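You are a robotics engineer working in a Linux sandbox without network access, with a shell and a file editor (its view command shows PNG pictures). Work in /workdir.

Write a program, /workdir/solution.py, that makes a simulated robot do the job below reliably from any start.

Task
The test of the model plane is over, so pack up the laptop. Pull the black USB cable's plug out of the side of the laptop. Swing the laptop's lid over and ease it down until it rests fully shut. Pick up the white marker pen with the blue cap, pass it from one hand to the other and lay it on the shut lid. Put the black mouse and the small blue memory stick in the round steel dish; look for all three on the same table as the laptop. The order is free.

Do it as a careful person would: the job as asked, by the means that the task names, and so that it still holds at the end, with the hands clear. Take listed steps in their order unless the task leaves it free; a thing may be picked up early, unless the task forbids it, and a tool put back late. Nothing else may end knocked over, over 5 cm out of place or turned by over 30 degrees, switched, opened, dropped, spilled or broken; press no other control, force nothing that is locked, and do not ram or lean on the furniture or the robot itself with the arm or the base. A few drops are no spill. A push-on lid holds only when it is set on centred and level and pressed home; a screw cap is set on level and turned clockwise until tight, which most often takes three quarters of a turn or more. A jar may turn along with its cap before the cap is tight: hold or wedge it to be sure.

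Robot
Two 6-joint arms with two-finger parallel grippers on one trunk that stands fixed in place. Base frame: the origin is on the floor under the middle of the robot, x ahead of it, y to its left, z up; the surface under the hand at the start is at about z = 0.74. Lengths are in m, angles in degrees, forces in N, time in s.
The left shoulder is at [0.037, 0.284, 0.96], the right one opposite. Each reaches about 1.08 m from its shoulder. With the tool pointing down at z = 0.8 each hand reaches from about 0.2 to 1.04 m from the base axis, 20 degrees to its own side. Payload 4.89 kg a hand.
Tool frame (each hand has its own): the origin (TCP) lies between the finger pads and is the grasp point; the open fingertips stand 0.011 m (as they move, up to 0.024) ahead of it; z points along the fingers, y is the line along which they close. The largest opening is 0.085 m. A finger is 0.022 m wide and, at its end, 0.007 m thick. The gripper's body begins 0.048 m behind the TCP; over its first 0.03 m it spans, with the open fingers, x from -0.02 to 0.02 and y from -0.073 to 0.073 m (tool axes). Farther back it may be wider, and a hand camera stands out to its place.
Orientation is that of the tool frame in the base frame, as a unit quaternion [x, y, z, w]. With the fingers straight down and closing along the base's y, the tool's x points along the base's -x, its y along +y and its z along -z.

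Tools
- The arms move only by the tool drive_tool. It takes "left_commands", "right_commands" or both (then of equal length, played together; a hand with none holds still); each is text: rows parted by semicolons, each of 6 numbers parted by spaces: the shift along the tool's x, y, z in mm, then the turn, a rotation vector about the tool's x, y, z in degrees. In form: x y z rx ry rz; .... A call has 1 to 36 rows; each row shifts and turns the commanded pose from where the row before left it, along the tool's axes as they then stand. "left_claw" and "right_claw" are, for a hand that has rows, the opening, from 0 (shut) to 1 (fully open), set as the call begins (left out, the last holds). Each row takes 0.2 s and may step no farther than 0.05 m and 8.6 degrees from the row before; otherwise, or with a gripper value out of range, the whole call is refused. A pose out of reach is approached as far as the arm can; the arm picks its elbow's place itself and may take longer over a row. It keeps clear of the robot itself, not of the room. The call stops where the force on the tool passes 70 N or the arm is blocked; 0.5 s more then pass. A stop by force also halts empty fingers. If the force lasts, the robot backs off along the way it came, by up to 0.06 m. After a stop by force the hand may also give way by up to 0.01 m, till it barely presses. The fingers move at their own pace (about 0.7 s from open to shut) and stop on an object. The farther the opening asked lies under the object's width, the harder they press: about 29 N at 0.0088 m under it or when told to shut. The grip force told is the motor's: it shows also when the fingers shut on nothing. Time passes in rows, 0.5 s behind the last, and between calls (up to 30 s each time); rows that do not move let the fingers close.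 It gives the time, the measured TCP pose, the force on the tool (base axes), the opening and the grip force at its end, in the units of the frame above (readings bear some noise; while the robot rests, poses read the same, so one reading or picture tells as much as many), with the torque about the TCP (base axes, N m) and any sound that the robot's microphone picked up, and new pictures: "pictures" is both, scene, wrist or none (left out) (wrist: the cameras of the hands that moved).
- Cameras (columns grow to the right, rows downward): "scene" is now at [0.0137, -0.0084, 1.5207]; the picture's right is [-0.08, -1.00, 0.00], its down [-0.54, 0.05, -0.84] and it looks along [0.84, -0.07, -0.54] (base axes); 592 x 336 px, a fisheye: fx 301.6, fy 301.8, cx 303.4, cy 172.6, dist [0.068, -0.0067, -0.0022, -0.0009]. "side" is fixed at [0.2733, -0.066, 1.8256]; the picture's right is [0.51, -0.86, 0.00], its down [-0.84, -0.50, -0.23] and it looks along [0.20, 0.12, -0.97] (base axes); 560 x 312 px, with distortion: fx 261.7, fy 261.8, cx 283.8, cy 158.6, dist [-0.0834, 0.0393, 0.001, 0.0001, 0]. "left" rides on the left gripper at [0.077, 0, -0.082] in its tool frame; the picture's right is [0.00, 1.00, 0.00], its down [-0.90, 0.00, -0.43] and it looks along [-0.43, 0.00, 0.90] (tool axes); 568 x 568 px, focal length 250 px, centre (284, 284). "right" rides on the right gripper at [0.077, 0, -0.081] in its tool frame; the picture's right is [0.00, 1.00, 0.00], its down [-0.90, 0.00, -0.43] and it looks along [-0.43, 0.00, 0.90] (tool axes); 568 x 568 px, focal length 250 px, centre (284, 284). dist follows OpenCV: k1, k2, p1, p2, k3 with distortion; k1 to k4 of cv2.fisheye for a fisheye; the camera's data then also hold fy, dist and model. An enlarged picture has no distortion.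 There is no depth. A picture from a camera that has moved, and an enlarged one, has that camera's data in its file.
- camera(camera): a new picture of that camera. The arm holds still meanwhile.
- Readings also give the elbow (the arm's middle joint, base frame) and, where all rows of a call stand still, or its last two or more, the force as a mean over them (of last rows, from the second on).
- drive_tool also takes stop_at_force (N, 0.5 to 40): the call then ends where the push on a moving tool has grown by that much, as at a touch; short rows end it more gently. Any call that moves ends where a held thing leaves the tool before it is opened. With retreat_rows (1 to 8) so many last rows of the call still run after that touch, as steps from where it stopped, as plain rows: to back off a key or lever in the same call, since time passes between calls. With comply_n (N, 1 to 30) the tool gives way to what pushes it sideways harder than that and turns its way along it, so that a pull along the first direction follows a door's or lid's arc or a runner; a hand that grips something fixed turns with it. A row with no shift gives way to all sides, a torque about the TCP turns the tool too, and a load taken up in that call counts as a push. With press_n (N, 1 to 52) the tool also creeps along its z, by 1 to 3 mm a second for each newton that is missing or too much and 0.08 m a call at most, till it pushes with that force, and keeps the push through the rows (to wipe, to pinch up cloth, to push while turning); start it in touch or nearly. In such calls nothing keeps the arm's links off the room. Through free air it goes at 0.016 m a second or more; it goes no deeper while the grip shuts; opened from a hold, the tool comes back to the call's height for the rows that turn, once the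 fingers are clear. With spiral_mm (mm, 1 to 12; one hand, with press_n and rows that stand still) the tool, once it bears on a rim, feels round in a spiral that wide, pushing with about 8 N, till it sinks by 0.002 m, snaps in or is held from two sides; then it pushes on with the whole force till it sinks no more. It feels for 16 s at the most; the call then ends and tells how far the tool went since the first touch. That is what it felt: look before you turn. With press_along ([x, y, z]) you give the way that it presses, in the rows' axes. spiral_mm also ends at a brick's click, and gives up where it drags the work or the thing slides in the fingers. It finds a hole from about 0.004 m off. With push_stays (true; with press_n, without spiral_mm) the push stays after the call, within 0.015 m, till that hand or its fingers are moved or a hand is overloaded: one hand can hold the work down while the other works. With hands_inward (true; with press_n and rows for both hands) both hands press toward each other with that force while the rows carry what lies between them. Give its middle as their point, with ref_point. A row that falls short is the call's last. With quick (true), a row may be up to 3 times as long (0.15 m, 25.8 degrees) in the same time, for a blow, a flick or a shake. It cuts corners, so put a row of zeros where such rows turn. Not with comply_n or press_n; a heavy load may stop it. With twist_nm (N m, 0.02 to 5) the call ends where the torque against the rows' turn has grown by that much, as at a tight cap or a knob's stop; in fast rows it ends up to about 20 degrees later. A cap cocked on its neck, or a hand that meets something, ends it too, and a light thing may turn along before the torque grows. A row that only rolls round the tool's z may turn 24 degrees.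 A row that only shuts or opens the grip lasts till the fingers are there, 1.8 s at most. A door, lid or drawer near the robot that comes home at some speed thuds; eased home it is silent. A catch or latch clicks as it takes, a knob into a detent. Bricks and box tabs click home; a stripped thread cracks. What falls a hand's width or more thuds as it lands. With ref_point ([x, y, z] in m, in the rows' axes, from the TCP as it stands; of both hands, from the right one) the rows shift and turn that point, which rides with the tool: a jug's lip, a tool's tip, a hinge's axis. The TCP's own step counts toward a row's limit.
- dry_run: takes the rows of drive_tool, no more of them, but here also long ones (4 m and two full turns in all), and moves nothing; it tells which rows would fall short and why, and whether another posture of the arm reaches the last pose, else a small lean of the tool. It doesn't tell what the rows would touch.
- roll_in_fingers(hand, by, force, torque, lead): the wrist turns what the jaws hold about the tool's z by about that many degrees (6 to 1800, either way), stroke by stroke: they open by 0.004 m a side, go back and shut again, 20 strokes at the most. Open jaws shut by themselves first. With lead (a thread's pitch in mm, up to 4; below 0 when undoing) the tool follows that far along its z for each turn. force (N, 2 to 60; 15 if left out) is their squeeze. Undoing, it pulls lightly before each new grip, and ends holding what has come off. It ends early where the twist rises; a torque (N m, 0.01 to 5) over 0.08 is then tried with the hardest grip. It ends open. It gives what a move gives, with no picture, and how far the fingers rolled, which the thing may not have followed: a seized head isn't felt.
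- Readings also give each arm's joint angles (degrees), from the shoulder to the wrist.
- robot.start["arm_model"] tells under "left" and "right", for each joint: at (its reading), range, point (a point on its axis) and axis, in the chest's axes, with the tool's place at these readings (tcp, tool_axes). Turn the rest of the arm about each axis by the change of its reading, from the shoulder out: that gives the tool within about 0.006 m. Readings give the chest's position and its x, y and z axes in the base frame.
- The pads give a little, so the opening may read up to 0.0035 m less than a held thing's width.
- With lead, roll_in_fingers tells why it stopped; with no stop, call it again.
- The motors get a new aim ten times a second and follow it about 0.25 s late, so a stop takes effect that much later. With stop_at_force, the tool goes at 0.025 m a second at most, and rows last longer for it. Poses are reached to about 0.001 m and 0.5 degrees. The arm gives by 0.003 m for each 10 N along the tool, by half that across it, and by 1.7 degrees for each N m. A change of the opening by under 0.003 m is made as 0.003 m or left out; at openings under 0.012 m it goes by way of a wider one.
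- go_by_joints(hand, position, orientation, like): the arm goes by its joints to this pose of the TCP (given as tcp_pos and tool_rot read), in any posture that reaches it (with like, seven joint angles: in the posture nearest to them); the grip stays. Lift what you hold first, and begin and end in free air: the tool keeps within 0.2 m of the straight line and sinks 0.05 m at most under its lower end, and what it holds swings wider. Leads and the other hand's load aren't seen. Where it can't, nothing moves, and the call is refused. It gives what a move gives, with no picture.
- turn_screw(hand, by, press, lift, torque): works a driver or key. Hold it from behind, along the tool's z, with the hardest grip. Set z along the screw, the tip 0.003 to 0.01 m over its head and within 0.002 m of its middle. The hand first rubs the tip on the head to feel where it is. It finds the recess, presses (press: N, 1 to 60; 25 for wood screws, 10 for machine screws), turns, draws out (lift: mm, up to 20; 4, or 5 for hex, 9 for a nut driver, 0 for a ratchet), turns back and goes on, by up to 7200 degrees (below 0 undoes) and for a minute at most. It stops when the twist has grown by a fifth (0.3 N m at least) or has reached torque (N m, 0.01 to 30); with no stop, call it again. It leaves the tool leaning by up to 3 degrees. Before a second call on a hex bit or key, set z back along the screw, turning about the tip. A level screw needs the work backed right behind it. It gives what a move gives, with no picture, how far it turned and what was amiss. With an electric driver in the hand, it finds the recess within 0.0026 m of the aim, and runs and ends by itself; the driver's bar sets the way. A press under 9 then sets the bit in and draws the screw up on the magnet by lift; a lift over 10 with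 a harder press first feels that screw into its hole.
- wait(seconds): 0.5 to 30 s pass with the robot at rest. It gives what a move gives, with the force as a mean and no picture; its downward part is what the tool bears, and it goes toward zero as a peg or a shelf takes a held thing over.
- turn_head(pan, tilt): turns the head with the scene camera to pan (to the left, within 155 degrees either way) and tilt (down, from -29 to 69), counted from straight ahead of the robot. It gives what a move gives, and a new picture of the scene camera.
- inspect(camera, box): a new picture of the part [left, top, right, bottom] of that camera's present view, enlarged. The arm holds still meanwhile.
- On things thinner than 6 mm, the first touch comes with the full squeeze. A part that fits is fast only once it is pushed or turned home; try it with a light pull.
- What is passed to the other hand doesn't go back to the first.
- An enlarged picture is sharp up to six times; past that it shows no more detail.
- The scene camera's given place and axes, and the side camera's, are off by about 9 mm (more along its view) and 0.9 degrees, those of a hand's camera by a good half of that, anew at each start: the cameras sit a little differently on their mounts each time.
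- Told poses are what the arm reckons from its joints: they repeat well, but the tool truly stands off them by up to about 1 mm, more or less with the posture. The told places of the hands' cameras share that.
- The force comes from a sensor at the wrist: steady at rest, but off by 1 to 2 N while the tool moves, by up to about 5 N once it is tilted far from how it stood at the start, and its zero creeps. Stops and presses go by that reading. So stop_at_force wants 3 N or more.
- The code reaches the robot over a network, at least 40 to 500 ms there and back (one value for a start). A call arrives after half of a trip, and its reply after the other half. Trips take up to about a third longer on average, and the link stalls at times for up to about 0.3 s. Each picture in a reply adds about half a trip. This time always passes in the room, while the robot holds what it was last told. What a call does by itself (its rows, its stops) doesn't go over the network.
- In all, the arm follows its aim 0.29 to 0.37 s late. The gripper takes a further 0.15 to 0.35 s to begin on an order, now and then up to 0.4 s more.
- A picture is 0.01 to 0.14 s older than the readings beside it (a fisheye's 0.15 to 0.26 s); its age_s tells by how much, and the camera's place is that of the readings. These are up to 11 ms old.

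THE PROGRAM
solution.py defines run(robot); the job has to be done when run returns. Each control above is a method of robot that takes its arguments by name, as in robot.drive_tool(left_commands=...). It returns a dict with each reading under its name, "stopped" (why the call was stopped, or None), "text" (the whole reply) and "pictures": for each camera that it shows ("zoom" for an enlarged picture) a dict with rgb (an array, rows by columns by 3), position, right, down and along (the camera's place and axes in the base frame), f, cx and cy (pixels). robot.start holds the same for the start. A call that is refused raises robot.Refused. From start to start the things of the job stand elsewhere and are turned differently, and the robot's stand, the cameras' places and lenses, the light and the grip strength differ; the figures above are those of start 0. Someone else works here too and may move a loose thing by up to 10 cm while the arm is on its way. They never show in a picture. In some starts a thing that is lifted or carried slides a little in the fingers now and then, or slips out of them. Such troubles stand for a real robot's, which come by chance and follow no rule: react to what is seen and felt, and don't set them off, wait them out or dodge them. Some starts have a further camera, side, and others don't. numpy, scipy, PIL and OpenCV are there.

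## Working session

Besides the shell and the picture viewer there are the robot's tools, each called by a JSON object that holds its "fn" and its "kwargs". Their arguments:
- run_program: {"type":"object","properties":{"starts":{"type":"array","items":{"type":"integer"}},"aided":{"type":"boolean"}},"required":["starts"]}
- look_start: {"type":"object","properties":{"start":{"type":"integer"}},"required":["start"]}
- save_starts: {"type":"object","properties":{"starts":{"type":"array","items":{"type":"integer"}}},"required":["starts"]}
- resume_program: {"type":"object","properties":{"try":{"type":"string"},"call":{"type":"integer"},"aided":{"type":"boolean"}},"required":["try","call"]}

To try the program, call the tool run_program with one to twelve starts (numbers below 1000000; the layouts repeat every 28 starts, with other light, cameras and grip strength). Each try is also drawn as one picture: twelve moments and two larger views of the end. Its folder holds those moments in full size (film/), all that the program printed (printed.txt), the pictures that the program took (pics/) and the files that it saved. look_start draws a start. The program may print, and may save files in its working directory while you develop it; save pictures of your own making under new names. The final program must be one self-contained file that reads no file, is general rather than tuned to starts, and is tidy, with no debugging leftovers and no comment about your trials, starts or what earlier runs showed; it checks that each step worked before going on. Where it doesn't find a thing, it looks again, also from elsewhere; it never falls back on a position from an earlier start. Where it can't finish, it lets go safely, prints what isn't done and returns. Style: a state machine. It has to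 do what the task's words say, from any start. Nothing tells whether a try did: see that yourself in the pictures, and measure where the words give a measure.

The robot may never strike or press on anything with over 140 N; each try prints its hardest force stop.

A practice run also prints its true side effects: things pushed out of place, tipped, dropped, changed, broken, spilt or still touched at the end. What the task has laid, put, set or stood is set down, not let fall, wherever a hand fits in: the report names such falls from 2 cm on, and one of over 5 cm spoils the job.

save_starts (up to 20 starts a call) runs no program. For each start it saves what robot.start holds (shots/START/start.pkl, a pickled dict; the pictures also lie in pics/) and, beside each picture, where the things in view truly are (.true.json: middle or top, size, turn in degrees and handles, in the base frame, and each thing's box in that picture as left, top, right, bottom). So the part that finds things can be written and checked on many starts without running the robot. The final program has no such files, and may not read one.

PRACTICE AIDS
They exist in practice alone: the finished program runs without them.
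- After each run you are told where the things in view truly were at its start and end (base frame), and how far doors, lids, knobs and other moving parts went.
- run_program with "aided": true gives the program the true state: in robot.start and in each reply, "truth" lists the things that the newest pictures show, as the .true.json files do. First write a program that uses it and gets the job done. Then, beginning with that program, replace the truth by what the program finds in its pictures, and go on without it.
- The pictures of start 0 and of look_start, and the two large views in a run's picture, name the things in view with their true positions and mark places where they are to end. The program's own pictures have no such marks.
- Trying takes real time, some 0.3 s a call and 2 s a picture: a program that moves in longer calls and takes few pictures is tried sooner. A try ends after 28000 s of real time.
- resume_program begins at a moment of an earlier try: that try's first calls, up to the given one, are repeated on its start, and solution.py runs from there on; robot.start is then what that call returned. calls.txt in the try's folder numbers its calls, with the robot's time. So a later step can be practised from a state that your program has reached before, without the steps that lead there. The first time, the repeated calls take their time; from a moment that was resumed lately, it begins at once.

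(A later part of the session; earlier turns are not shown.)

View /workdir/dev/v/e1.png

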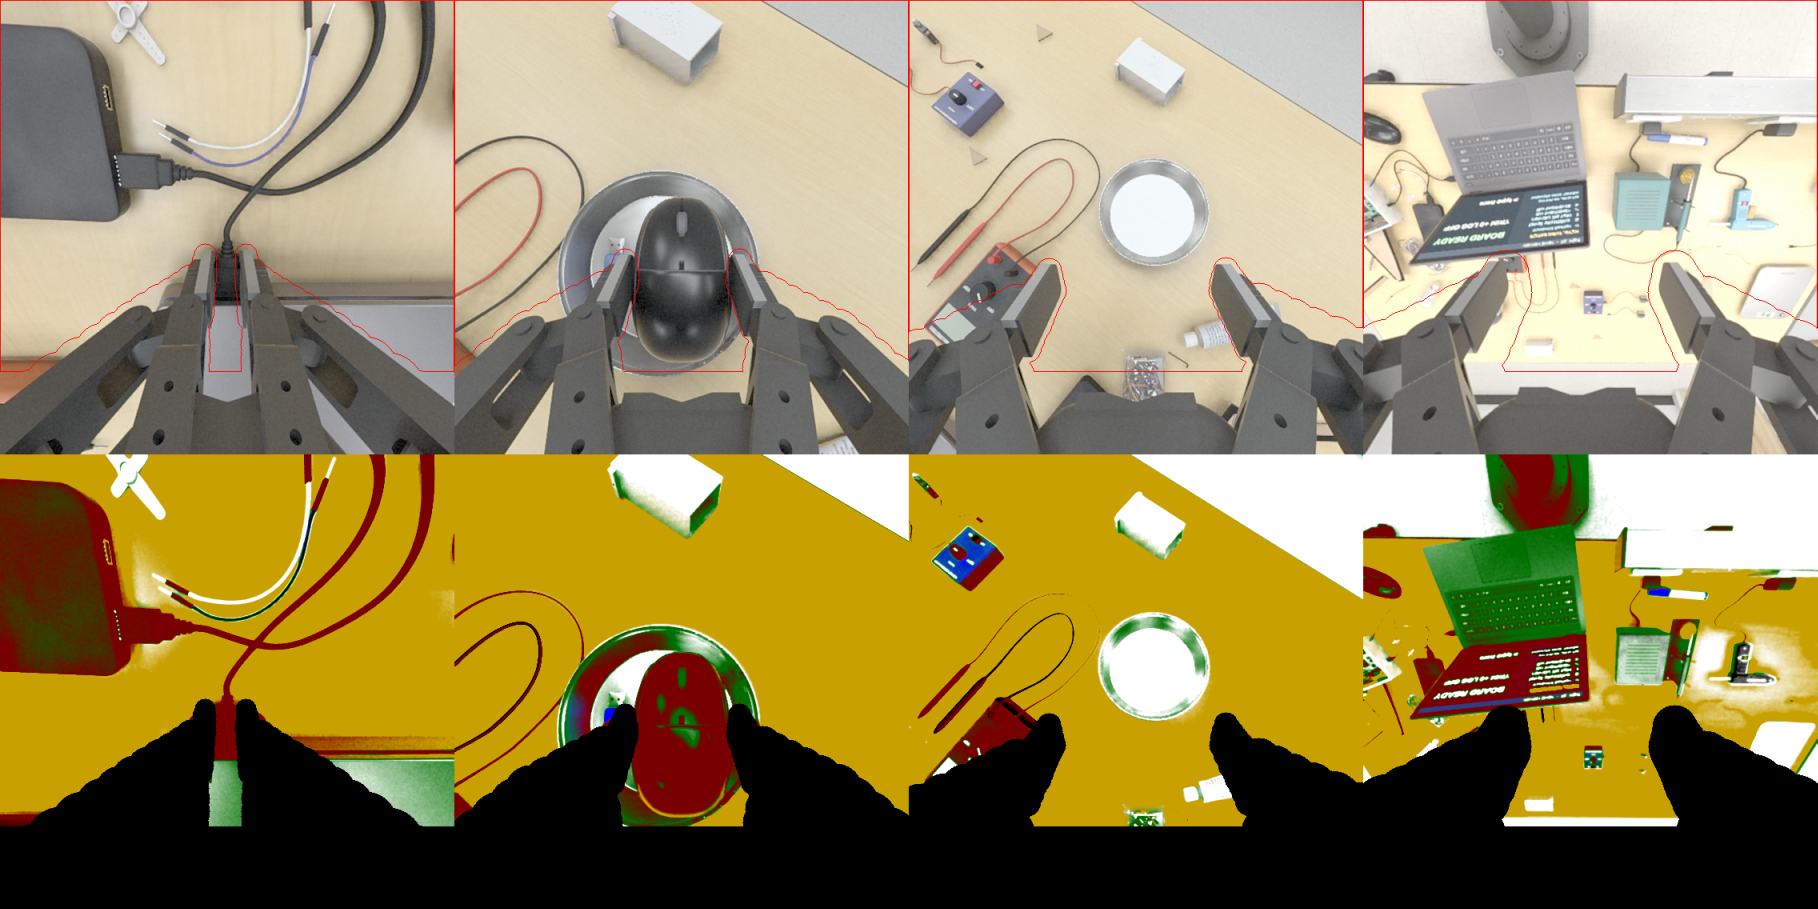

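```bash
cd /workdir; ls dev runs; cat dev/p1_geometry.py
```

```text
dev:
cal0.py
col.py
common.py
fix10_left.npy
fix10_right.npy
hm0.py
hm1.py
hm2.py
lib.py
lib0.py
lib1.py
p1_geometry.py
p2_vision.py
t1.py
t2.py
t3.py
t4.py
v

runs:
003_start10
004_start10
005_start26
005_start8
"""Pack up the laptop: shut the lid, stow stick and mouse in the dish, unplug, pass the marker onto the lid.

Everything is found with the hand cameras. Before a pick, the hand takes a ring of pictures; these calibrate
its camera and give a height map of the surroundings, against which the grasp and the way out are planned.
Lengths are in metres and angles in degrees, in the robot's base frame unless said otherwise.
"""

import itertools
from collections import Counter, namedtuple

import cv2
import numpy as np
from scipy import ndimage
from scipy.optimize import least_squares
from scipy.spatial.transform import Rotation

TABLE = 0.74
LID_TOP = TABLE + 0.0225
DISH_FLOOR = TABLE + 0.014
DISH_RIM = TABLE + 0.042
DISH_ROOM = 0.061                       # radius of the dish's floor
LAPTOP_HALF = (0.11, 0.16)              # front to back, side to side
HINGE = np.array([0.107, 0.0, 0.018])   # from the table under the laptop's middle, in its axes
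LID_LENGTH = 0.215
PLUG_LENGTH = 0.02                      # of the body by which it is held

FULL_OPENING = 0.085
CAMERA = np.array([0.077, 0.0, -0.082])
FREE_HEIGHT = TABLE + 0.22              # above this, a hand clears all but the open lid
UP = np.array([0.0, 0.0, 1.0])
POINTING_DOWN = np.diag([-1.0, 1.0, -1.0])


class Setback(Exception):
    """A step did not work out; its chore is taken up afresh."""


# ---------------------------------------------------------------- geometry

class Pose:
    """A place and an orientation."""

    def __init__(self, pos, rot):
        self.pos, self.rot = np.asarray(pos, float), np.asarray(rot, float)

    def __matmul__(self, other):
        return Pose(self.apply(other.pos), self.rot @ other.rot)

    def apply(self, points):
        return np.asarray(points) @ self.rot.T + self.pos

    def inverse(self):
        return Pose(-self.pos @ self.rot, self.rot.T)

    def shifted(self, shift):
        return Pose(self.pos + shift, self.rot)

    def at_height(self, z):
        return Pose([self.pos[0], self.pos[1], z], self.rot)


def unit(vector):
    return vector / max(np.linalg.norm(vector), 1e-9)


def turn(axis, angle):
    return Rotation.from_rotvec(np.radians(angle) * np.asarray(axis, float)).as_matrix()


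def heading(yaw):
    return np.array([np.cos(np.radians(yaw)), np.sin(np.radians(yaw)), 0.0])


def bearing(vector):
    return np.degrees(np.arctan2(vector[1], vector[0]))


def apart(a, b):
    """Distance as seen from above."""
    return np.hypot(a[0] - b[0], a[1] - b[1])


def tool_axes(yaw=0.0, pitch=0.0, roll=0.0):
    """Fingers down; pitch points them along the heading, away from the camera, and roll to its left."""
    return Rotation.from_euler("ZXY", [yaw, roll, -pitch], degrees=True).as_matrix() @ POINTING_DOWN


def swing(direction):
    """The rotation vector that takes straight down into this direction."""
    return unit(np.cross(-UP, direction)) * np.arccos(np.clip(-unit(direction)[2], -1, 1))


def ramp(value, low, high):
    return np.clip((value - low) / (high - low), 0, 1)


# ---------------------------------------------------------------- the gripper's shape

def tip_lead(opening):
    """How far the fingertips stand ahead of the TCP."""
    return np.sqrt(0.0575 ** 2 - (opening / 2 - 0.0057) ** 2) - 0.033


def bar(start, end, radius, half_breadth):
    """Balls (x, y, z, radius) that fill a link between two (y, z) points."""
    along = np.linspace(start, end, int(np.hypot(*np.subtract(end, start)) / radius) + 2)
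    across = np.linspace(radius - half_breadth, half_breadth - radius, int(2 * half_breadth / radius) - 1)
    return [(x, y, z, radius) for x in across for y, z in along]


def gripper_parts(opening):
    """Pads, linkage, body and camera, each as balls in the tool frame."""
    gap, tip, share = opening / 2, tip_lead(opening), opening / FULL_OPENING
    knuckle, elbow = (gap + 0.0255, tip - 0.051), (0.055 + 0.011 * share - 0.004 * share ** 2, -0.0635 - 0.024 * share)
    pad = np.array(bar((gap + 0.004, tip - 0.004), (gap + 0.004, tip - 0.036), 0.004, 0.011))
    links = np.array(bar((gap + 0.008, tip - 0.028), knuckle, 0.006, 0.0135)
                     + bar(knuckle, elbow, 0.006, 0.0135)
                     + bar(elbow, (0.031, -0.0835), 0.006, 0.0135)
                     + bar((gap + 0.0075, tip - 0.0445), (0.013, -0.0775), 0.006, 0.0195))
    body = [(0, y, -0.09, 0.028) for y in (-0.016, 0, 0.016)] + [(0, 0, z, 0.04) for z in np.arange(-0.11, -0.2, -0.015)]
    camera = [(0.045, 0, -0.1, 0.02), (0.062, 0, -0.098, 0.02), (0.08, 0, -0.092, 0.024)]
    mirror = [1, -1, 1, 1]
    return [np.vstack([pad, pad * mirror]), np.vstack([links, links * mirror]), np.array(body), np.array(camera)]


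def placed(balls, pose):
    return np.column_stack([pose.apply(balls[:, :3]), balls[:, 3]])
```

```bash
cd /workdir; cat dev/p2_vision.py
```

```text
# ---------------------------------------------------------------- pictures

class Picture:
    """A hand camera's picture, with its colours sorted and the robot's own parts masked."""

    def __init__(self, data, mount, in_the_way):
        self.rgb, self.focal = data["rgb"], data["f"]
        self.centre = np.array([data["cx"], data["cy"]]) - 0.5
        self.told = Pose(data["position"], np.column_stack([data["right"], data["down"], data["along"]]))
        self.remount(np.zeros(6) if mount is None else mount)
        self.clear = self.mask(in_the_way, 18 if mount is None else 5)
        self.colours = self.sort_colours()

    def remount(self, mount):
        """Correct the told place by a shift and a rotation vector in the camera's axes."""
        self.pose = self.told @ Pose(mount[:3], Rotation.from_rotvec(mount[3:]).as_matrix())

    def project(self, points):
        local = (points - self.pose.pos) @ self.pose.rot
        return self.focal * local[..., :2] / np.maximum(local[..., 2:], 1e-3) + self.centre

    def rays(self, pixels):
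        rays = np.column_stack([(pixels - self.centre) / self.focal, np.ones(len(pixels))]) @ self.pose.rot.T
        return rays / np.linalg.norm(rays, axis=1, keepdims=True)

    def mask(self, balls, margin):
        clear = np.full(self.rgb.shape[:2], 255, np.uint8)
        clear[int(0.82 * len(clear)):] = 0
        offsets = balls[:, :3] - self.pose.pos
        for pixel, offset, radius in zip(self.project(balls[:, :3]), offsets, balls[:, 3]):
            depth = offset @ self.pose.rot[:, 2]
            if depth > 2 * radius:
                size = self.focal * radius * np.linalg.norm(offset) / depth ** 2 + margin
                cv2.circle(clear, tuple(int(v) for v in pixel), int(size), 0, -1)
        return clear

    def sort_colours(self):
        """For each kind of surface, how much each pixel looks like it; the table's wood is the yardstick."""
        red, green, blue = cv2.split(cv2.GaussianBlur(self.rgb.astype(np.float32), (0, 0), 0.6) + 5)
        warmth = np.log(red / blue)
        table = (self.clear > 0) & (warmth > 0.18) & (green > 0.74 * red) & (green < 1.02 * red) & (green > 70)
        table_warmth, table_light = (np.median(warmth[table]), np.median(green[table])) if table.any() else (0.45, 175)
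        light, warm = green / table_light, warmth / table_warmth
        dark = ramp(light, 0.42, 0.26)
        wood = ramp(warm, 0.35, 0.75) * ramp(np.abs(np.log(red / green) - 0.15), 0.35, 0.22) * (1 - dark)
        greenish = (green - red) / np.maximum(blue - red, 1)
        bluish = ramp(-warmth, 0.1, 0.5) * ramp(np.abs(greenish - 0.28), 0.3, 0.18) * ramp(blue / table_light, 0.25, 0.4)
        spread = np.log(np.maximum.reduce([red, green, blue]) / np.minimum.reduce([red, green, blue]))
        grey = ramp(spread, 0.5, 0.3) * ramp(warm, 0.75, 0.35) * (1 - dark)
        kinds = {"dark": dark, "wood": wood, "blue": bluish, "grey": grey, "white": grey * ramp(light, 0.5, 0.8),
                 "ground": np.minimum(wood + grey, 1)}
        kinds.update({"not " + name: 1 - amount for name, amount in kinds.items()})
        seen = self.clear / np.float32(255)
        return {name: np.dstack([amount * seen, seen]).astype(np.float32) for name, amount in kinds.items()}

    def sample(self, kind, points):
        """The amount of this kind of surface at rows of points, and whether they are in view."""
        return cv2.remap(self.colours[kind], self.project(points).astype(np.float32), None, cv2.INTER_LINEAR)


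def corner_features(picture):
    doubled = cv2.resize(cv2.cvtColor(picture.rgb, cv2.COLOR_RGB2GRAY), None, fx=2, fy=2, interpolation=cv2.INTER_CUBIC)
    sift = cv2.SIFT_create(2500, contrastThreshold=0.02, enable_precise_upscale=True)
    corners, looks = sift.detectAndCompute(doubled, cv2.resize(picture.clear, None, fx=2, fy=2))
    if len(corners) < 2:
        raise Setback("a picture shows nothing")
    return np.array([corner.pt for corner in corners]) / 2 - 0.25, np.sqrt(looks / looks.sum(1, keepdims=True))


def cross_rays(first, first_pixels, second, second_pixels):
    """For matched pixels: the height at which their rays pass each other, and their miss in pixels."""
    a, b = first.rays(first_pixels), second.rays(second_pixels)
    normal, base = np.cross(a, b), second.pose.pos - first.pose.pos
    square = np.maximum((normal ** 2).sum(1), 1e-9)
    along_a, along_b = [(np.cross(base, other) * normal).sum(1) / square for other in (b, a)]
    miss = normal @ base / np.sqrt(square) / np.hypot(along_a, along_b) * first.focal
    return first.pose.pos[2] + along_a * a[:, 2], miss


def calibrate(pictures):
    """How the camera truly sits on its mount: the correction that makes the rays to matched features meet."""
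    matches = []
    for (first, (pixels_a, looks_a)), (second, (pixels_b, looks_b)) in itertools.combinations(
            [(picture, corner_features(picture)) for picture in pictures], 2):
        unlike = np.sqrt(np.maximum(2 - 2 * looks_a @ looks_b.T, 0))
        partner, (best, next_best) = unlike.argmin(1), np.partition(unlike, 1, axis=1)[:, :2].T
        sure = (best < 0.8 * next_best) & (unlike.argmin(0)[partner] == np.arange(len(partner)))
        a, b = pixels_a[sure], pixels_b[partner[sure]]
        height, miss = cross_rays(first, a, second, b)
        fair = (np.abs(miss) < 14) & (height > TABLE - 0.06) & (height < FREE_HEIGHT)
        matches.append((first, a[fair], second, b[fair]))

    def misses(mount):
        for picture in pictures:
            picture.remount(mount)
        return np.concatenate([cross_rays(*match)[1] for match in matches] + [mount[:3] * 60, mount[3:] * 30])

    mount = np.zeros(6)
    for tolerance in (2.0, 0.4):
        mount = least_squares(misses, mount, loss="cauchy", f_scale=tolerance, x_scale=0.005).x
    if (np.abs(misses(mount)) < 1).sum() < 150:
        raise Setback("too few features to calibrate the camera")
    return mount


# ---------------------------------------------------------------- finding things by their looks

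class Sighting(Pose):
    """Where a shape was seen: on its support under its middle, turned by yaw."""

    def __init__(self, place, score):
        super().__init__(place[:3], turn(UP, place[3]))
        self.yaw, self.score = place[3], score


def region(inside, step, height, reach=0.2):
    """Grid points at a height, for which inside(x, y) holds."""
    line = (np.arange(-round(reach / step), round(reach / step)) + 0.5) * step
    x, y = np.meshgrid(line, line)
    keep = inside(x, y)
    return np.column_stack([x[keep], y[keep], np.full(keep.sum(), height)])


def box(back, front, half_width):
    """How far (x, y) lies outside a rectangle."""
    return lambda x, y: np.maximum(np.maximum(back - x, x - front), np.abs(y) - half_width)


def band(outside, low, high, step, height):
    return region(lambda x, y: (outside(x, y) > low) & (outside(x, y) <= high), step, height)


class Shape:
    """A thing's looks, as parts (kind of surface, weight, points); the first part's middle seeds the search."""

    def __init__(self, parts, grid, yaws, least):
        self.parts, self.grid, self.yaws, self.least = parts, grid, np.array(yaws, float), least
        self.radius = max(np.hypot(*points[:, :2].T).max() for _, _, points in parts)
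        shuffle = np.random.default_rng(0).permutation
        self.sketch = [(kind, weight, shuffle(points)[:40]) for kind, weight, points in parts]

    @staticmethod
    def spread(points, places, frame):
        """The points for each of the places (x, y, z, yaw), which are given in the frame."""
        cos, sin = (f(np.radians(places[:, 3:])) for f in (np.cos, np.sin))
        x, y, z = points.T
        return frame.apply(np.stack([cos * x - sin * y + places[:, :1], sin * x + cos * y + places[:, 1:2],
                                     z + places[:, 2:3]], -1))

    def scores(self, parts, pictures, places, frame):
        """How well all parts agree with the pictures; the worst pictures are left out, as it may be hidden there."""
        logs = np.zeros((len(pictures), len(places)))
        for kind, weight, points in parts:
            world = self.spread(points, places, frame)
            for row, picture in zip(logs, pictures):
                amount, seen = picture.sample(kind, world).sum(1).T
                row += weight * np.log(amount / np.maximum(seen, 0.35 * len(points)) + 0.05)
        each = np.exp(logs / sum(weight for _, weight, _ in parts)) - 0.05
        return np.sort(each, axis=0)[len(pictures) * 2 // 5:].mean(0)

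    def seeds(self, pictures, around, reach, levels, yaws, frame):
        kind, _, points = self.parts[0]
        anchor = points.mean(0)
        spots = np.vstack([region(lambda x, y: np.hypot(x, y) < reach, self.grid, level + anchor[2], reach)
                           for level in levels]) + [around[0], around[1], 0]
        votes = sum(picture.sample(kind, frame.apply(spots)[:, None])[:, 0, 0] for picture in pictures)
        spots = spots[votes > 0.3 * len(pictures)]
        return np.vstack([np.column_stack([spots - turn(UP, yaw) @ anchor, np.full(len(spots), yaw)]) for yaw in yaws])

    def refine(self, pictures, place, frame, free_height):
        steps = np.array([self.grid / 2, self.grid / 2, 0.003 * free_height,
                          np.degrees(self.grid / 2 / self.radius) * (len(self.yaws) > 1)])
        moves = np.unique(np.array(list(itertools.product((-1, 0, 1), repeat=4))) * steps, axis=0)
        for _ in range(30):
            scores = self.scores(self.parts, pictures, place + moves, frame)
            move = moves[scores.argmax()]
            place = place + move
            if not move.any():
                moves = moves / 2
                if moves[:, 0].max() < 0.0002:
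                    break
        return Sighting(place, scores.max())

    def find_all(self, pictures, around, reach, levels=(TABLE,), yaws=None, frame=Pose(np.zeros(3), np.eye(3))):
        """The sightings within reach of a point, the best first. Several pictures also tell the support's height."""
        places = self.seeds(pictures, around, reach, levels, self.yaws if yaws is None else yaws, frame)
        if not len(places):
            return []
        rough = np.concatenate([self.scores(self.sketch, pictures, lot, frame)
                                for lot in np.array_split(places, len(places) // 5000 + 1)])
        sightings = []
        while len(sightings) < 4 and rough.max() > 0.6 * self.least:
            place = places[rough.argmax()]
            sightings.append(self.refine(pictures, place, frame, len(pictures) > 2))
            alike = np.cos(np.radians(places[:, 3] - place[3])) > 0
            rough[alike & (apart(places.T, place) < 0.6 * self.radius)] = 0
        return sorted((s for s in sightings if s.score > self.least), key=lambda s: -s.score)

    def find(self, *where, **how):
        return next(iter(self.find_all(*where, **how)), None)


def stick_shape():
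    body, z = box(-0.029, 0.016, 0.009), 0.005
    return Shape([("blue", 2, band(body, -1, 0, 0.0015, z)),
                  ("not blue", 2, band(body, 0, 0.007, 0.0015, z)),
                  ("not wood", 0.5, band(box(0.017, 0.028, 0.005), -1, 0, 0.0015, z))], 0.005, range(0, 360, 15), 0.66)


def mouse_shape():
    def outline(x, y):
        return (np.abs(x / 0.046) ** 2.5 + np.abs(y / 0.028) ** 2.5) ** 0.4

    return Shape([("dark", 1, band(outline, 0, 1, 0.003, 0.014)),
                  ("dark", 1, band(outline, 0.75, 1, 0.002, 0.014)),
                  ("ground", 2, band(outline, 1, 1.25, 0.002, 0.014))], 0.008, range(0, 180, 15), 0.72)


def marker_shape():
    cap, barrel, end, z = box(0.019, 0.0675, 0.009), box(-0.06, 0.019, 0.008), box(-0.0675, -0.06, 0.008), 0.009

    def beside(x, y):
        return (np.abs(y) > 0.009) & (np.abs(y) < 0.016) & (barrel(x, 0) < 0)

    return Shape([("blue", 1, band(cap, -1, 0, 0.002, z)),
                  ("blue", 0.4, band(end, -1, 0, 0.0015, z)),
                  ("white", 1, band(barrel, -1, 0, 0.002, z)),
                  ("not blue", 1, band(lambda x, y: np.minimum(cap(x, y), end(x, y)), 0, 0.007, 0.002, z)),
                  ("not white", 0.3, region(beside, 0.002, z))], 0.005, range(0, 360, 5), 0.58)


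def plug_shape():
    """The origin is the middle of its body; x points to the socket."""
    half, z = PLUG_LENGTH / 2, 0.009

    def beside(x, y):
        return (box(-half - 0.006, half - 0.002, 0.016)(x, y) < 0) & (np.abs(y) > np.where(x > -half, 0.008, 0.006))

    return Shape([("dark", 2, band(box(-half, half, 0.008), -1, 0, 0.001, z)),
                  ("dark", 0.5, band(box(-half - 0.01, -half, 0.003), -1, 0, 0.001, z)),
                  ("not dark", 2, region(beside, 0.001, z))], 0.003, range(0, 360, 10), 0.7)


def dish_shape():
    z = DISH_RIM - TABLE
    return Shape([("not wood", 0.5, band(np.hypot, 0, 0.06, 0.008, z)),
                  ("not wood", 1, band(np.hypot, 0.064, 0.075, 0.003, z)),
                  ("grey", 0.5, band(np.hypot, 0.056, 0.074, 0.005, z)),
                  ("wood", 1.5, band(np.hypot, 0.075, 0.086, 0.003, z))], 0.008, [0], 0.68)


def laptop_shape(lid_angle):
    """The laptop with its lid shut (0), or open far enough to show its screen; x points to the hinge."""
    depth, width = LAPTOP_HALF
    outline = box(-depth, depth, width)
    z = 0.015 if lid_angle else LID_TOP - TABLE
    rim, surround = band(outline, -0.012, 0, 0.004, z), band(outline, 0, 0.012, 0.004, z)
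    if not lid_angle:
        return Shape([("grey", 1, band(outline, -1, 0, 0.015, z)), ("grey", 1.5, rim),
                      ("not grey", 1.2, surround[surround[:, 0] > -depth]),
                      ("not grey", 0.3, surround[surround[:, 0] < -depth])], 0.014, range(-40, 41, 5), 0.7)
    screen = box(-LID_LENGTH / 2, LID_LENGTH / 2, width)
    lid = Pose(HINGE, turn([0, 1, 0], lid_angle)) @ Pose([-LID_LENGTH / 2, 0, 0], np.eye(3))
    around_screen = band(screen, 0, 0.015, 0.005, 0)
    return Shape([("grey", 1, band(box(-depth, -0.02, width), -1, 0, 0.012, z)), ("grey", 1, rim),
                  ("not grey", 1, surround[surround[:, 0] < depth - 0.02]),
                  ("dark", 0.7, lid.apply(band(screen, -1, 0, 0.015, 0))),
                  ("dark", 0.7, lid.apply(band(screen, -0.015, 0, 0.005, 0))),
                  ("not dark", 1, lid.apply(around_screen))], 0.014, range(-40, 41, 5), 0.6)


STICK_SHAPE, MOUSE_SHAPE, MARKER_SHAPE = stick_shape(), mouse_shape(), marker_shape()
PLUG_SHAPE, DISH_SHAPE, SHUT_LAPTOP_SHAPE = plug_shape(), dish_shape(), laptop_shape(0)


def find_open_laptop(pictures, around, reach):
    """The open laptop and its lid's angle, or None."""
    shapes = {angle: laptop_shape(angle) for angle in range(90, 131, 5)}
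    seen = [(shape.find(pictures, around, reach), angle) for angle, shape in shapes.items()]
    return max((pair for pair in seen if pair[0]), key=lambda pair: pair[0].score, default=None)


# ---------------------------------------------------------------- what stands in the way

class HeightMap:
    """The heights of the edges around a point, from pictures taken all round it. All under an edge counts as solid."""

    CELL, CELLS = 0.002, 240
    LEVELS = np.arange(TABLE - 0.009, TABLE + 0.18, 0.003)
    WITNESSES = 4

    def __init__(self, pictures, middle):
        self.corner = np.array(middle[:2]) - self.CELL * self.CELLS / 2
        images = [np.dstack([16 * np.sqrt(cv2.GaussianBlur(picture.rgb.astype(np.float32), (0, 0), 0.7)),
                             picture.clear / np.float32(255)]) for picture in pictures]
        agreement = np.array([self.agreement(pictures, images, level) for level in self.LEVELS])
        edges = [self.edge_cells(picture, image, agreement) for picture, image in zip(pictures, images)]
        votes = np.zeros(agreement.shape, np.uint8)
        for cells in edges:
            marked = np.zeros_like(votes)
            marked[tuple(cells)] = 1
            votes += ndimage.maximum_filter(marked, 3)
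        cells = np.hstack(edges)
        level, row, column = cells[:, votes[tuple(cells)] >= self.WITNESSES]
        self.heights = np.full((self.CELLS, self.CELLS), TABLE)
        np.maximum.at(self.heights, (row, column), self.LEVELS[level])
        self.distances = None

    def agreement(self, pictures, images, level):
        """How alike the pictures' gradients are when all are laid onto the plane at this level."""
        total = own = count = 0
        for picture, image in zip(pictures, images):
            lens = np.array([[picture.focal, 0, picture.centre[0]], [0, picture.focal, picture.centre[1]], [0, 0, 1]])
            plane = np.column_stack([[0, self.CELL, 0], [self.CELL, 0, 0], [*self.corner, level] - picture.pose.pos])
            flat = cv2.warpPerspective(image, lens @ picture.pose.rot.T @ plane, (self.CELLS, self.CELLS),
                                       flags=cv2.INTER_LINEAR | cv2.WARP_INVERSE_MAP)
            seen = cv2.erode((flat[..., 3] > 0.99).astype(np.float32), np.ones((5, 5)))
            slope = np.dstack([cv2.Sobel(flat[..., :3], -1, *order, scale=1 / 8) for order in ((1, 0), (0, 1))])
            energy = np.einsum("ijk,ijk->ij", slope, slope)
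            gain = seen / np.sqrt(cv2.GaussianBlur(energy, (0, 0), 2) + 25)
            total, own, count = total + slope * gain[..., None], own + energy * gain ** 2, count + seen
        shared = cv2.GaussianBlur(np.einsum("ijk,ijk->ij", total, total) - own, (0, 0), 1.2)
        return shared / np.maximum(count * (count - 1), 16) * (count >= self.WITNESSES)

    def edge_cells(self, picture, image, agreement):
        """For each edge pixel, the cell (level, row, column) on its ray where the pictures agree best."""
        edges = cv2.Canny(np.uint8(image[..., :3].clip(0, 255)), 22, 45, L2gradient=True) & picture.clear
        rays = picture.rays(np.argwhere(edges)[:, ::-1])
        rays = rays[rays[:, 2] < -0.45]
        run = (self.LEVELS - picture.pose.pos[2]) / rays[:, 2:]
        track = np.array([np.broadcast_to(np.arange(len(self.LEVELS)), run.shape)]
                         + [(picture.pose.pos[k] + rays[:, k:k + 1] * run - self.corner[k]) / self.CELL for k in (0, 1)])
        along = ndimage.map_coordinates(agreement, track, order=1)
        level, best = along.argmax(1), along.max(1)
        wholly_inside = (track[1:].min((0, 2)) > 0) & (track[1:].max((0, 2)) < self.CELLS - 1)
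        good = (best > np.where(wholly_inside, 0.2, 0.45)) & (level < len(self.LEVELS) - 3)
        return np.rint(track[:, np.flatnonzero(good), level[good]]).astype(int)

    def leave_out(self, pose, size):
        """Take out the thing that is to be picked up, and the mere marks on the table."""
        spots = np.dstack([*np.indices(self.heights.shape) * self.CELL + self.corner[:, None, None], self.heights])
        local = np.abs(pose.inverse().apply(spots))
        self.heights[(local < [size[0] / 2 + 0.006, size[1] / 2 + 0.006, size[2] + 0.015]).all(-1)] = TABLE
        solid = (self.heights > TABLE + 0.004) & (self.heights >= TABLE + np.arange(130)[:, None, None] * self.CELL)
        self.distances = (ndimage.distance_transform_edt(~solid) * self.CELL).astype(np.float32)

    def room(self, centres, radii):
        """How far each ball stays from the nearest obstacle."""
        cells = np.rint((centres - [*self.corner, TABLE]) / self.CELL).astype(int)
        inside = ((cells[..., :2] >= 0) & (cells[..., :2] < self.CELLS)).all(-1) & (cells[..., 2] < len(self.distances))
        row, column, level = np.moveaxis(cells.clip(0, [self.CELLS - 1, self.CELLS - 1, len(self.distances) - 1]), -1, 0)
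        return np.where(inside, self.distances[level, row, column] - radii, 1.0)

    def crowding(self, parts, poses, margin):
        """For each pose and part: by how much the part comes nearer to an obstacle than the margin."""
        rots, places = np.array([pose.rot for pose in poses]), np.array([pose.pos for pose in poses])
        return np.column_stack([
            np.maximum(margin - self.room(balls[:, :3] @ rots.transpose(0, 2, 1) + places[:, None], balls[:, 3]).min(1), 0)
            for balls in parts])
```

```bash
cd /workdir; cat dev/lib.py; cat dev/lib1.py; cat dev/common.py; sed -n '/^def run/,$p' solution.py
```

```text
from common import *
import time,sys
exec(open('/workdir/dev/p1_geometry.py').read()+open('/workdir/dev/p2_vision.py').read())
def pic_of(s,mount=None):
    tcp=Pose(*s['tcp']); return Picture(s,mount,placed(np.vstack(gripper_parts(s['width'])[:2]),tcp))
def start_pic(d,h):
    tcp=Pose(d[h+'_tcp_pos'],Rotation.from_quat(d[h+'_tool_rot']).as_matrix())
    return Picture(d['pictures'][h],None,placed(np.vstack(gripper_parts(0.085)[:2]),tcp))
def show(H): return cv2.applyColorMap(np.uint8(np.clip((H-0.74)/0.16,0,1)*255),cv2.COLORMAP_TURBO)[...,::-1]
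def err(s,t,sym=360,dyaw=0):
    if s is None: return '   MISSING   '
    return '%5.1f %5.1f z%.3f %4.0f s%.2f'%(*(1000*(s.pos[:2]-t['centre'][:2])),s.pos[2],(s.yaw+dyaw-t['yaw']+sym/2)%sym-sym/2,s.score)
import numpy as np, cv2, pickle, time
from scipy.spatial.transform import Rotation as Rot
def unit(v): v=np.asarray(v,float); return v/np.linalg.norm(v)
def rot(axis,deg): return Rot.from_rotvec(unit(axis)*np.radians(deg)).as_matrix()
UP=np.array([0,0,1.]); DOWN=np.diag([-1.,1,-1])
def heading(d): return np.array([np.cos(np.radians(d)),np.sin(np.radians(d)),0])
def down(yaw=0,pitch=0,roll=0): return rot(UP,yaw)@rot([1,0,0],roll)@rot([0,1,0],-pitch)@DOWN
def tip(w): return np.sqrt(0.0575**2-(w/2-0.0057)**2)-0.033
def posture(s,pos,R):
    w=pos-0.242*R[:,2]-[0.06,s*0.42,0.96]
    a=np.arctan2(w[1],w[0])+s*np.arcsin(0.134/np.hypot(w[0],w[1]))
    n=np.array([-np.sin(a),np.cos(a),0]); u=unit(np.cross(R[:,2],n))
    D=np.linalg.norm(w+s*0.134*n-0.1*u)
    return D,np.degrees(a),np.degrees(np.arctan2(-u@R[:,1],-u@R[:,0]))
def split(s,pos,R):
    ax=np.cross(-UP,R[:,2]); sw=ax/max(np.linalg.norm(ax),1e-9)*np.arccos(np.clip(-R[2,2],-1,1))
    M=Rot.from_rotvec(-sw).as_matrix()@R@DOWN; y=np.degrees(np.arctan2(M[1,0],M[0,0]))
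    D,a,t=posture(s,pos,R); return sw,y+360*np.round((a+t-y)/360)
class Rig:
    def __init__(s,robot):
        s.r=robot; s.last=robot.start; s.shots=[]; s.truth={}; s.note(robot.start); s.cmd={h:s.pose(h) for h in('left','right')}
    def note(s,rep):
        s.last={**s.last,**rep}
        for t in (rep.get('truth') or []): s.truth[t['name']]=t
        return rep
    def pose(s,h): return np.array(s.last[h+'_tcp_pos']),Rot.from_quat(s.last[h+'_tool_rot']).as_matrix()
    def rows(s,h,ways,step,turn):
        p,R=s.cmd[h]; out=[]; sg=1 if h=='left' else -1
        for q,Q in ways:
            q=np.asarray(q,float); (s0,y0),(s1,y1)=split(sg,p,R),split(sg,q,Q); p0=p
            n=int(max(1,np.ceil(np.linalg.norm(q-p)/step),np.ceil((abs(y1-y0)*1+0)/turn),np.ceil(np.hypot(abs(y1-y0)*1.15,np.degrees(np.linalg.norm(s1-s0)))/turn)))
            for t in np.linspace(0,1,n+1)[1:]:
                p2=p0+(q-p0)*t; R2=Rot.from_rotvec(s0+(s1-s0)*t).as_matrix()@rot(UP,y0+(y1-y0)*t)@DOWN
                out.append(np.r_[R.T@(p2-p)*1000,np.degrees(Rot.from_matrix(R.T@R2).as_rotvec())]); p,R=p2,R2
        return out
    def go(s,h,ways,step=0.04,turn=7.5,claw=None,**kw):
        rows=s.rows(h,ways,step,turn)
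        for i in range(0,len(rows),36):
            a={h+'_commands':';'.join(' '.join('%.3f'%v for v in r) for r in rows[i:i+36])}
            if claw is not None: a[h+'_claw']=claw
            rep=s.note(s.r.drive_tool(**a,**kw))
            if rep['stopped']: print('STOP',rep['stopped'][:150]); break
        p,R=s.pose(h); q,Q=ways[-1]; q=np.asarray(q,float)
        e=Rot.from_matrix(Q.T@R).as_rotvec()
        s.cmd[h]=(p,R) if rep['stopped'] or np.linalg.norm(p-q)>0.004 else (q+0.2*(p-q),Q@Rot.from_rotvec(0.2*e).as_matrix())
        print(h,'t %.1f'%rep['t'],'at',p,'err',np.round((p-q)*1000,1),'%.2f'%np.degrees(np.linalg.norm(e)),'F',rep[h+'_ft_force'],'w',rep[h+'_gripper_width'],rep[h+'_grip_force'],'q3,6',rep[h+'_joint angles'][3::3],np.round(posture(1 if h=='left' else -1,p,R),3),[l for l in rep['text'].split('\n') if 'sound' in l or 'hear' in l or 'micro' in l])
        return rep
    def claw(s,h,c,n=1):
        rep=s.note(s.r.drive_tool(**{h+'_commands':';'.join(['0 0 0 0 0 0']*n),h+'_claw':c}))
        print(h,'t %.1f'%rep['t'],'claw',c,'w',rep[h+'_gripper_width'],rep[h+'_grip_force'],'F',rep[h+'_ft_force'],'T',rep[h+'_ft_torque'],s.pose(h)[0]); return rep
    def shot(s,c,tag='',box=None):
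        rep=s.r.camera(camera=c) if box is None else s.r.inspect(camera=c,box=box)
        s.note(rep); pic=dict(rep['pictures'][c if box is None else 'zoom']); pic['tag']=tag; pic['cam']=c
        if c in('left','right'): pic['tcp']=s.pose(c); pic['width']=s.last[c+'_gripper_width']
        pic['truth']=dict(s.truth)
        s.shots.append(pic); return pic
    def dump(s): pickle.dump(s.shots,open('shots.pkl','wb'))
import pickle, json, glob, os, numpy as np, cv2
def load(s): return pickle.load(open(f'/workdir/shots/{s}/start.pkl','rb'))
def truth(s):
    T={}
    for f in glob.glob(f'/workdir/shots/{s}/pics/*.true.json'):
        for t in json.load(open(f))['things']:
            T.setdefault(t['name'],t)
    return T
def save(p,rgb): cv2.imwrite(p,cv2.cvtColor(np.ascontiguousarray(rgb),cv2.COLOR_RGB2BGR))
def run(robot):
    g=Rig(robot); T=g.truth
    C=lambda n:np.array(T[n]['centre'])
    yaw=T['laptop']['yaw']-90; piv=np.array(T['laptop lid']['pivot']); ax=heading(yaw); side=heading(yaw+90)
    try:
        g.go('right',[([0.5,-0.35,1.1],down(0))])
        def way(th,r=0.195):
            t=np.radians(th); u=-ax*np.cos(t)+UP*np.sin(t); n=ax*np.sin(t)+UP*np.cos(t)
            return piv+u*r+n*0.005+ax*0.011*min(1,th/10)+UP*0.024,down(yaw)
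        g.go('left',[(way(118)[0]+UP*0.12,down(yaw)),way(118)],claw=0)
        g.go('left',[way(t) for t in list(range(114,12,-4))+[12,9,7,5,4]])
        p,R=g.pose('left')
        g.go('left',[(p-UP*0.03,R)],step=0.002,stop_at_force=6)
        g.go('left',[(p+UP*0.25,R)],claw=1); g.shot('left','lid')
        def survey(h,P,tag):
            for dx,dy,y,pi in [(0,-0.11,70,10),(-0.07,-0.07,35,-5),(-0.11,0,0,15),(0,0,0,-10),(0.11,0,0,-30),(0.06,0.08,-35,-20),(0,0.11,-70,10)]:
                R=down(y,pi); g.go(h,[(np.array([P[0]+dx,P[1]+dy,1.07])-R@CAM,R)]); g.shot(h,tag)
        survey('left',C('marker pen'),'survey')
        g.go('left',[([0.5,0.5,1.1],down(0))])
        survey('right',(C('wireless mouse')+C('usb stick'))/2+[0.03,0,0],'survey')
        P=C('large data plug'); R=down(yaw+90); G=P-side*0.004; G[2]=0.742+tip(0.02)
        g.go('right',[(G+UP*0.2,R)]); g.shot('right','plugfar')
        g.go('right',[(G+UP*0.06,R)]); g.shot('right','plug')
        g.go('right',[(G+UP*0.025,R)],claw=0.35)
        g.go('right',[(G,R)],step=0.005,stop_at_force=4)
        g.claw('right',0); g.shot('right','plugheld')
        for d in (0.003,0.006,0.009,0.012,0.018,0.028):
            g.go('right',[(G-side*d,R)],step=0.002); g.shot('right','pull'); print(C('large data plug'),C('laptop'))
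        g.claw('right',0.35)
        g.go('right',[(G-side*0.028+UP*0.06,R)]); g.claw('right',1); g.shot('right','plugout')
        D=C('steel parts dish'); pitch=-35; dyaw=38
        R=down(dyaw-180,pitch); g.go('right',[(g.pose('right')[0]+UP*0.1,down(yaw+90)),([0.6,-0.2,0.95],down(0))])
        g.go('right',[(D+[-0.08,-0.03,0.18],R)]); g.shot('right','dish')
        for name,w,z,lat in [('usb stick',0.032,0.7415,0.04),('wireless mouse',0.075,0.744,-0.014)]:
            P=C(name); y=T[name]['yaw']-180; R=down(y,pitch); wc=0.018 if w<0.05 else 0.057
            tipc=P.copy(); tipc[2]=z+0.011*np.sin(np.radians(35)); tipc+=heading(y+180)*(0.002 if w<0.05 else 0.006); G=tipc-R[:,2]*tip(wc)
            Rv=down(y,0); g.go('right',[(P*[1,1,0]+UP*0.98-Rv@CAM,Rv)],claw=1); g.shot('right',name+' far')
            g.go('right',[(G+UP*0.06,R)]); g.shot('right',name)
            g.go('right',[(G+UP*0.035,R)],claw=w/0.085)
            g.go('right',[(G,R)],step=0.005,stop_at_force=4)
            g.claw('right',0); g.go('right',[(G+UP*0.07,R)],step=0.015); g.shot('right',name+' held'); print(T[name])
            R2=down(dyaw-180,pitch); Q=D+heading(dyaw+90)*lat-heading(dyaw)*0.005; Q[2]=P[2]+0.014; G2=Q+R2@R.T@(G-P)
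            print('posture',posture(-1,G2,R2))
            g.go('right',[(G2+UP*0.05,R2)],step=0.025); g.shot('right',name+' over')
            g.go('right',[(G2-UP*0.006,R2)],step=0.005,stop_at_force=4)
            g.claw('right',(wc+0.007)/0.085); p=g.cmd['right'][0]
            g.go('right',[(p+UP*0.05,R2)],step=0.01); g.go('right',[(D+[-0.08,-0.03,0.15],R2)],claw=1); g.shot('right',name+' placed'); print(T[name],C('steel parts dish'))
    finally: g.dump()
```

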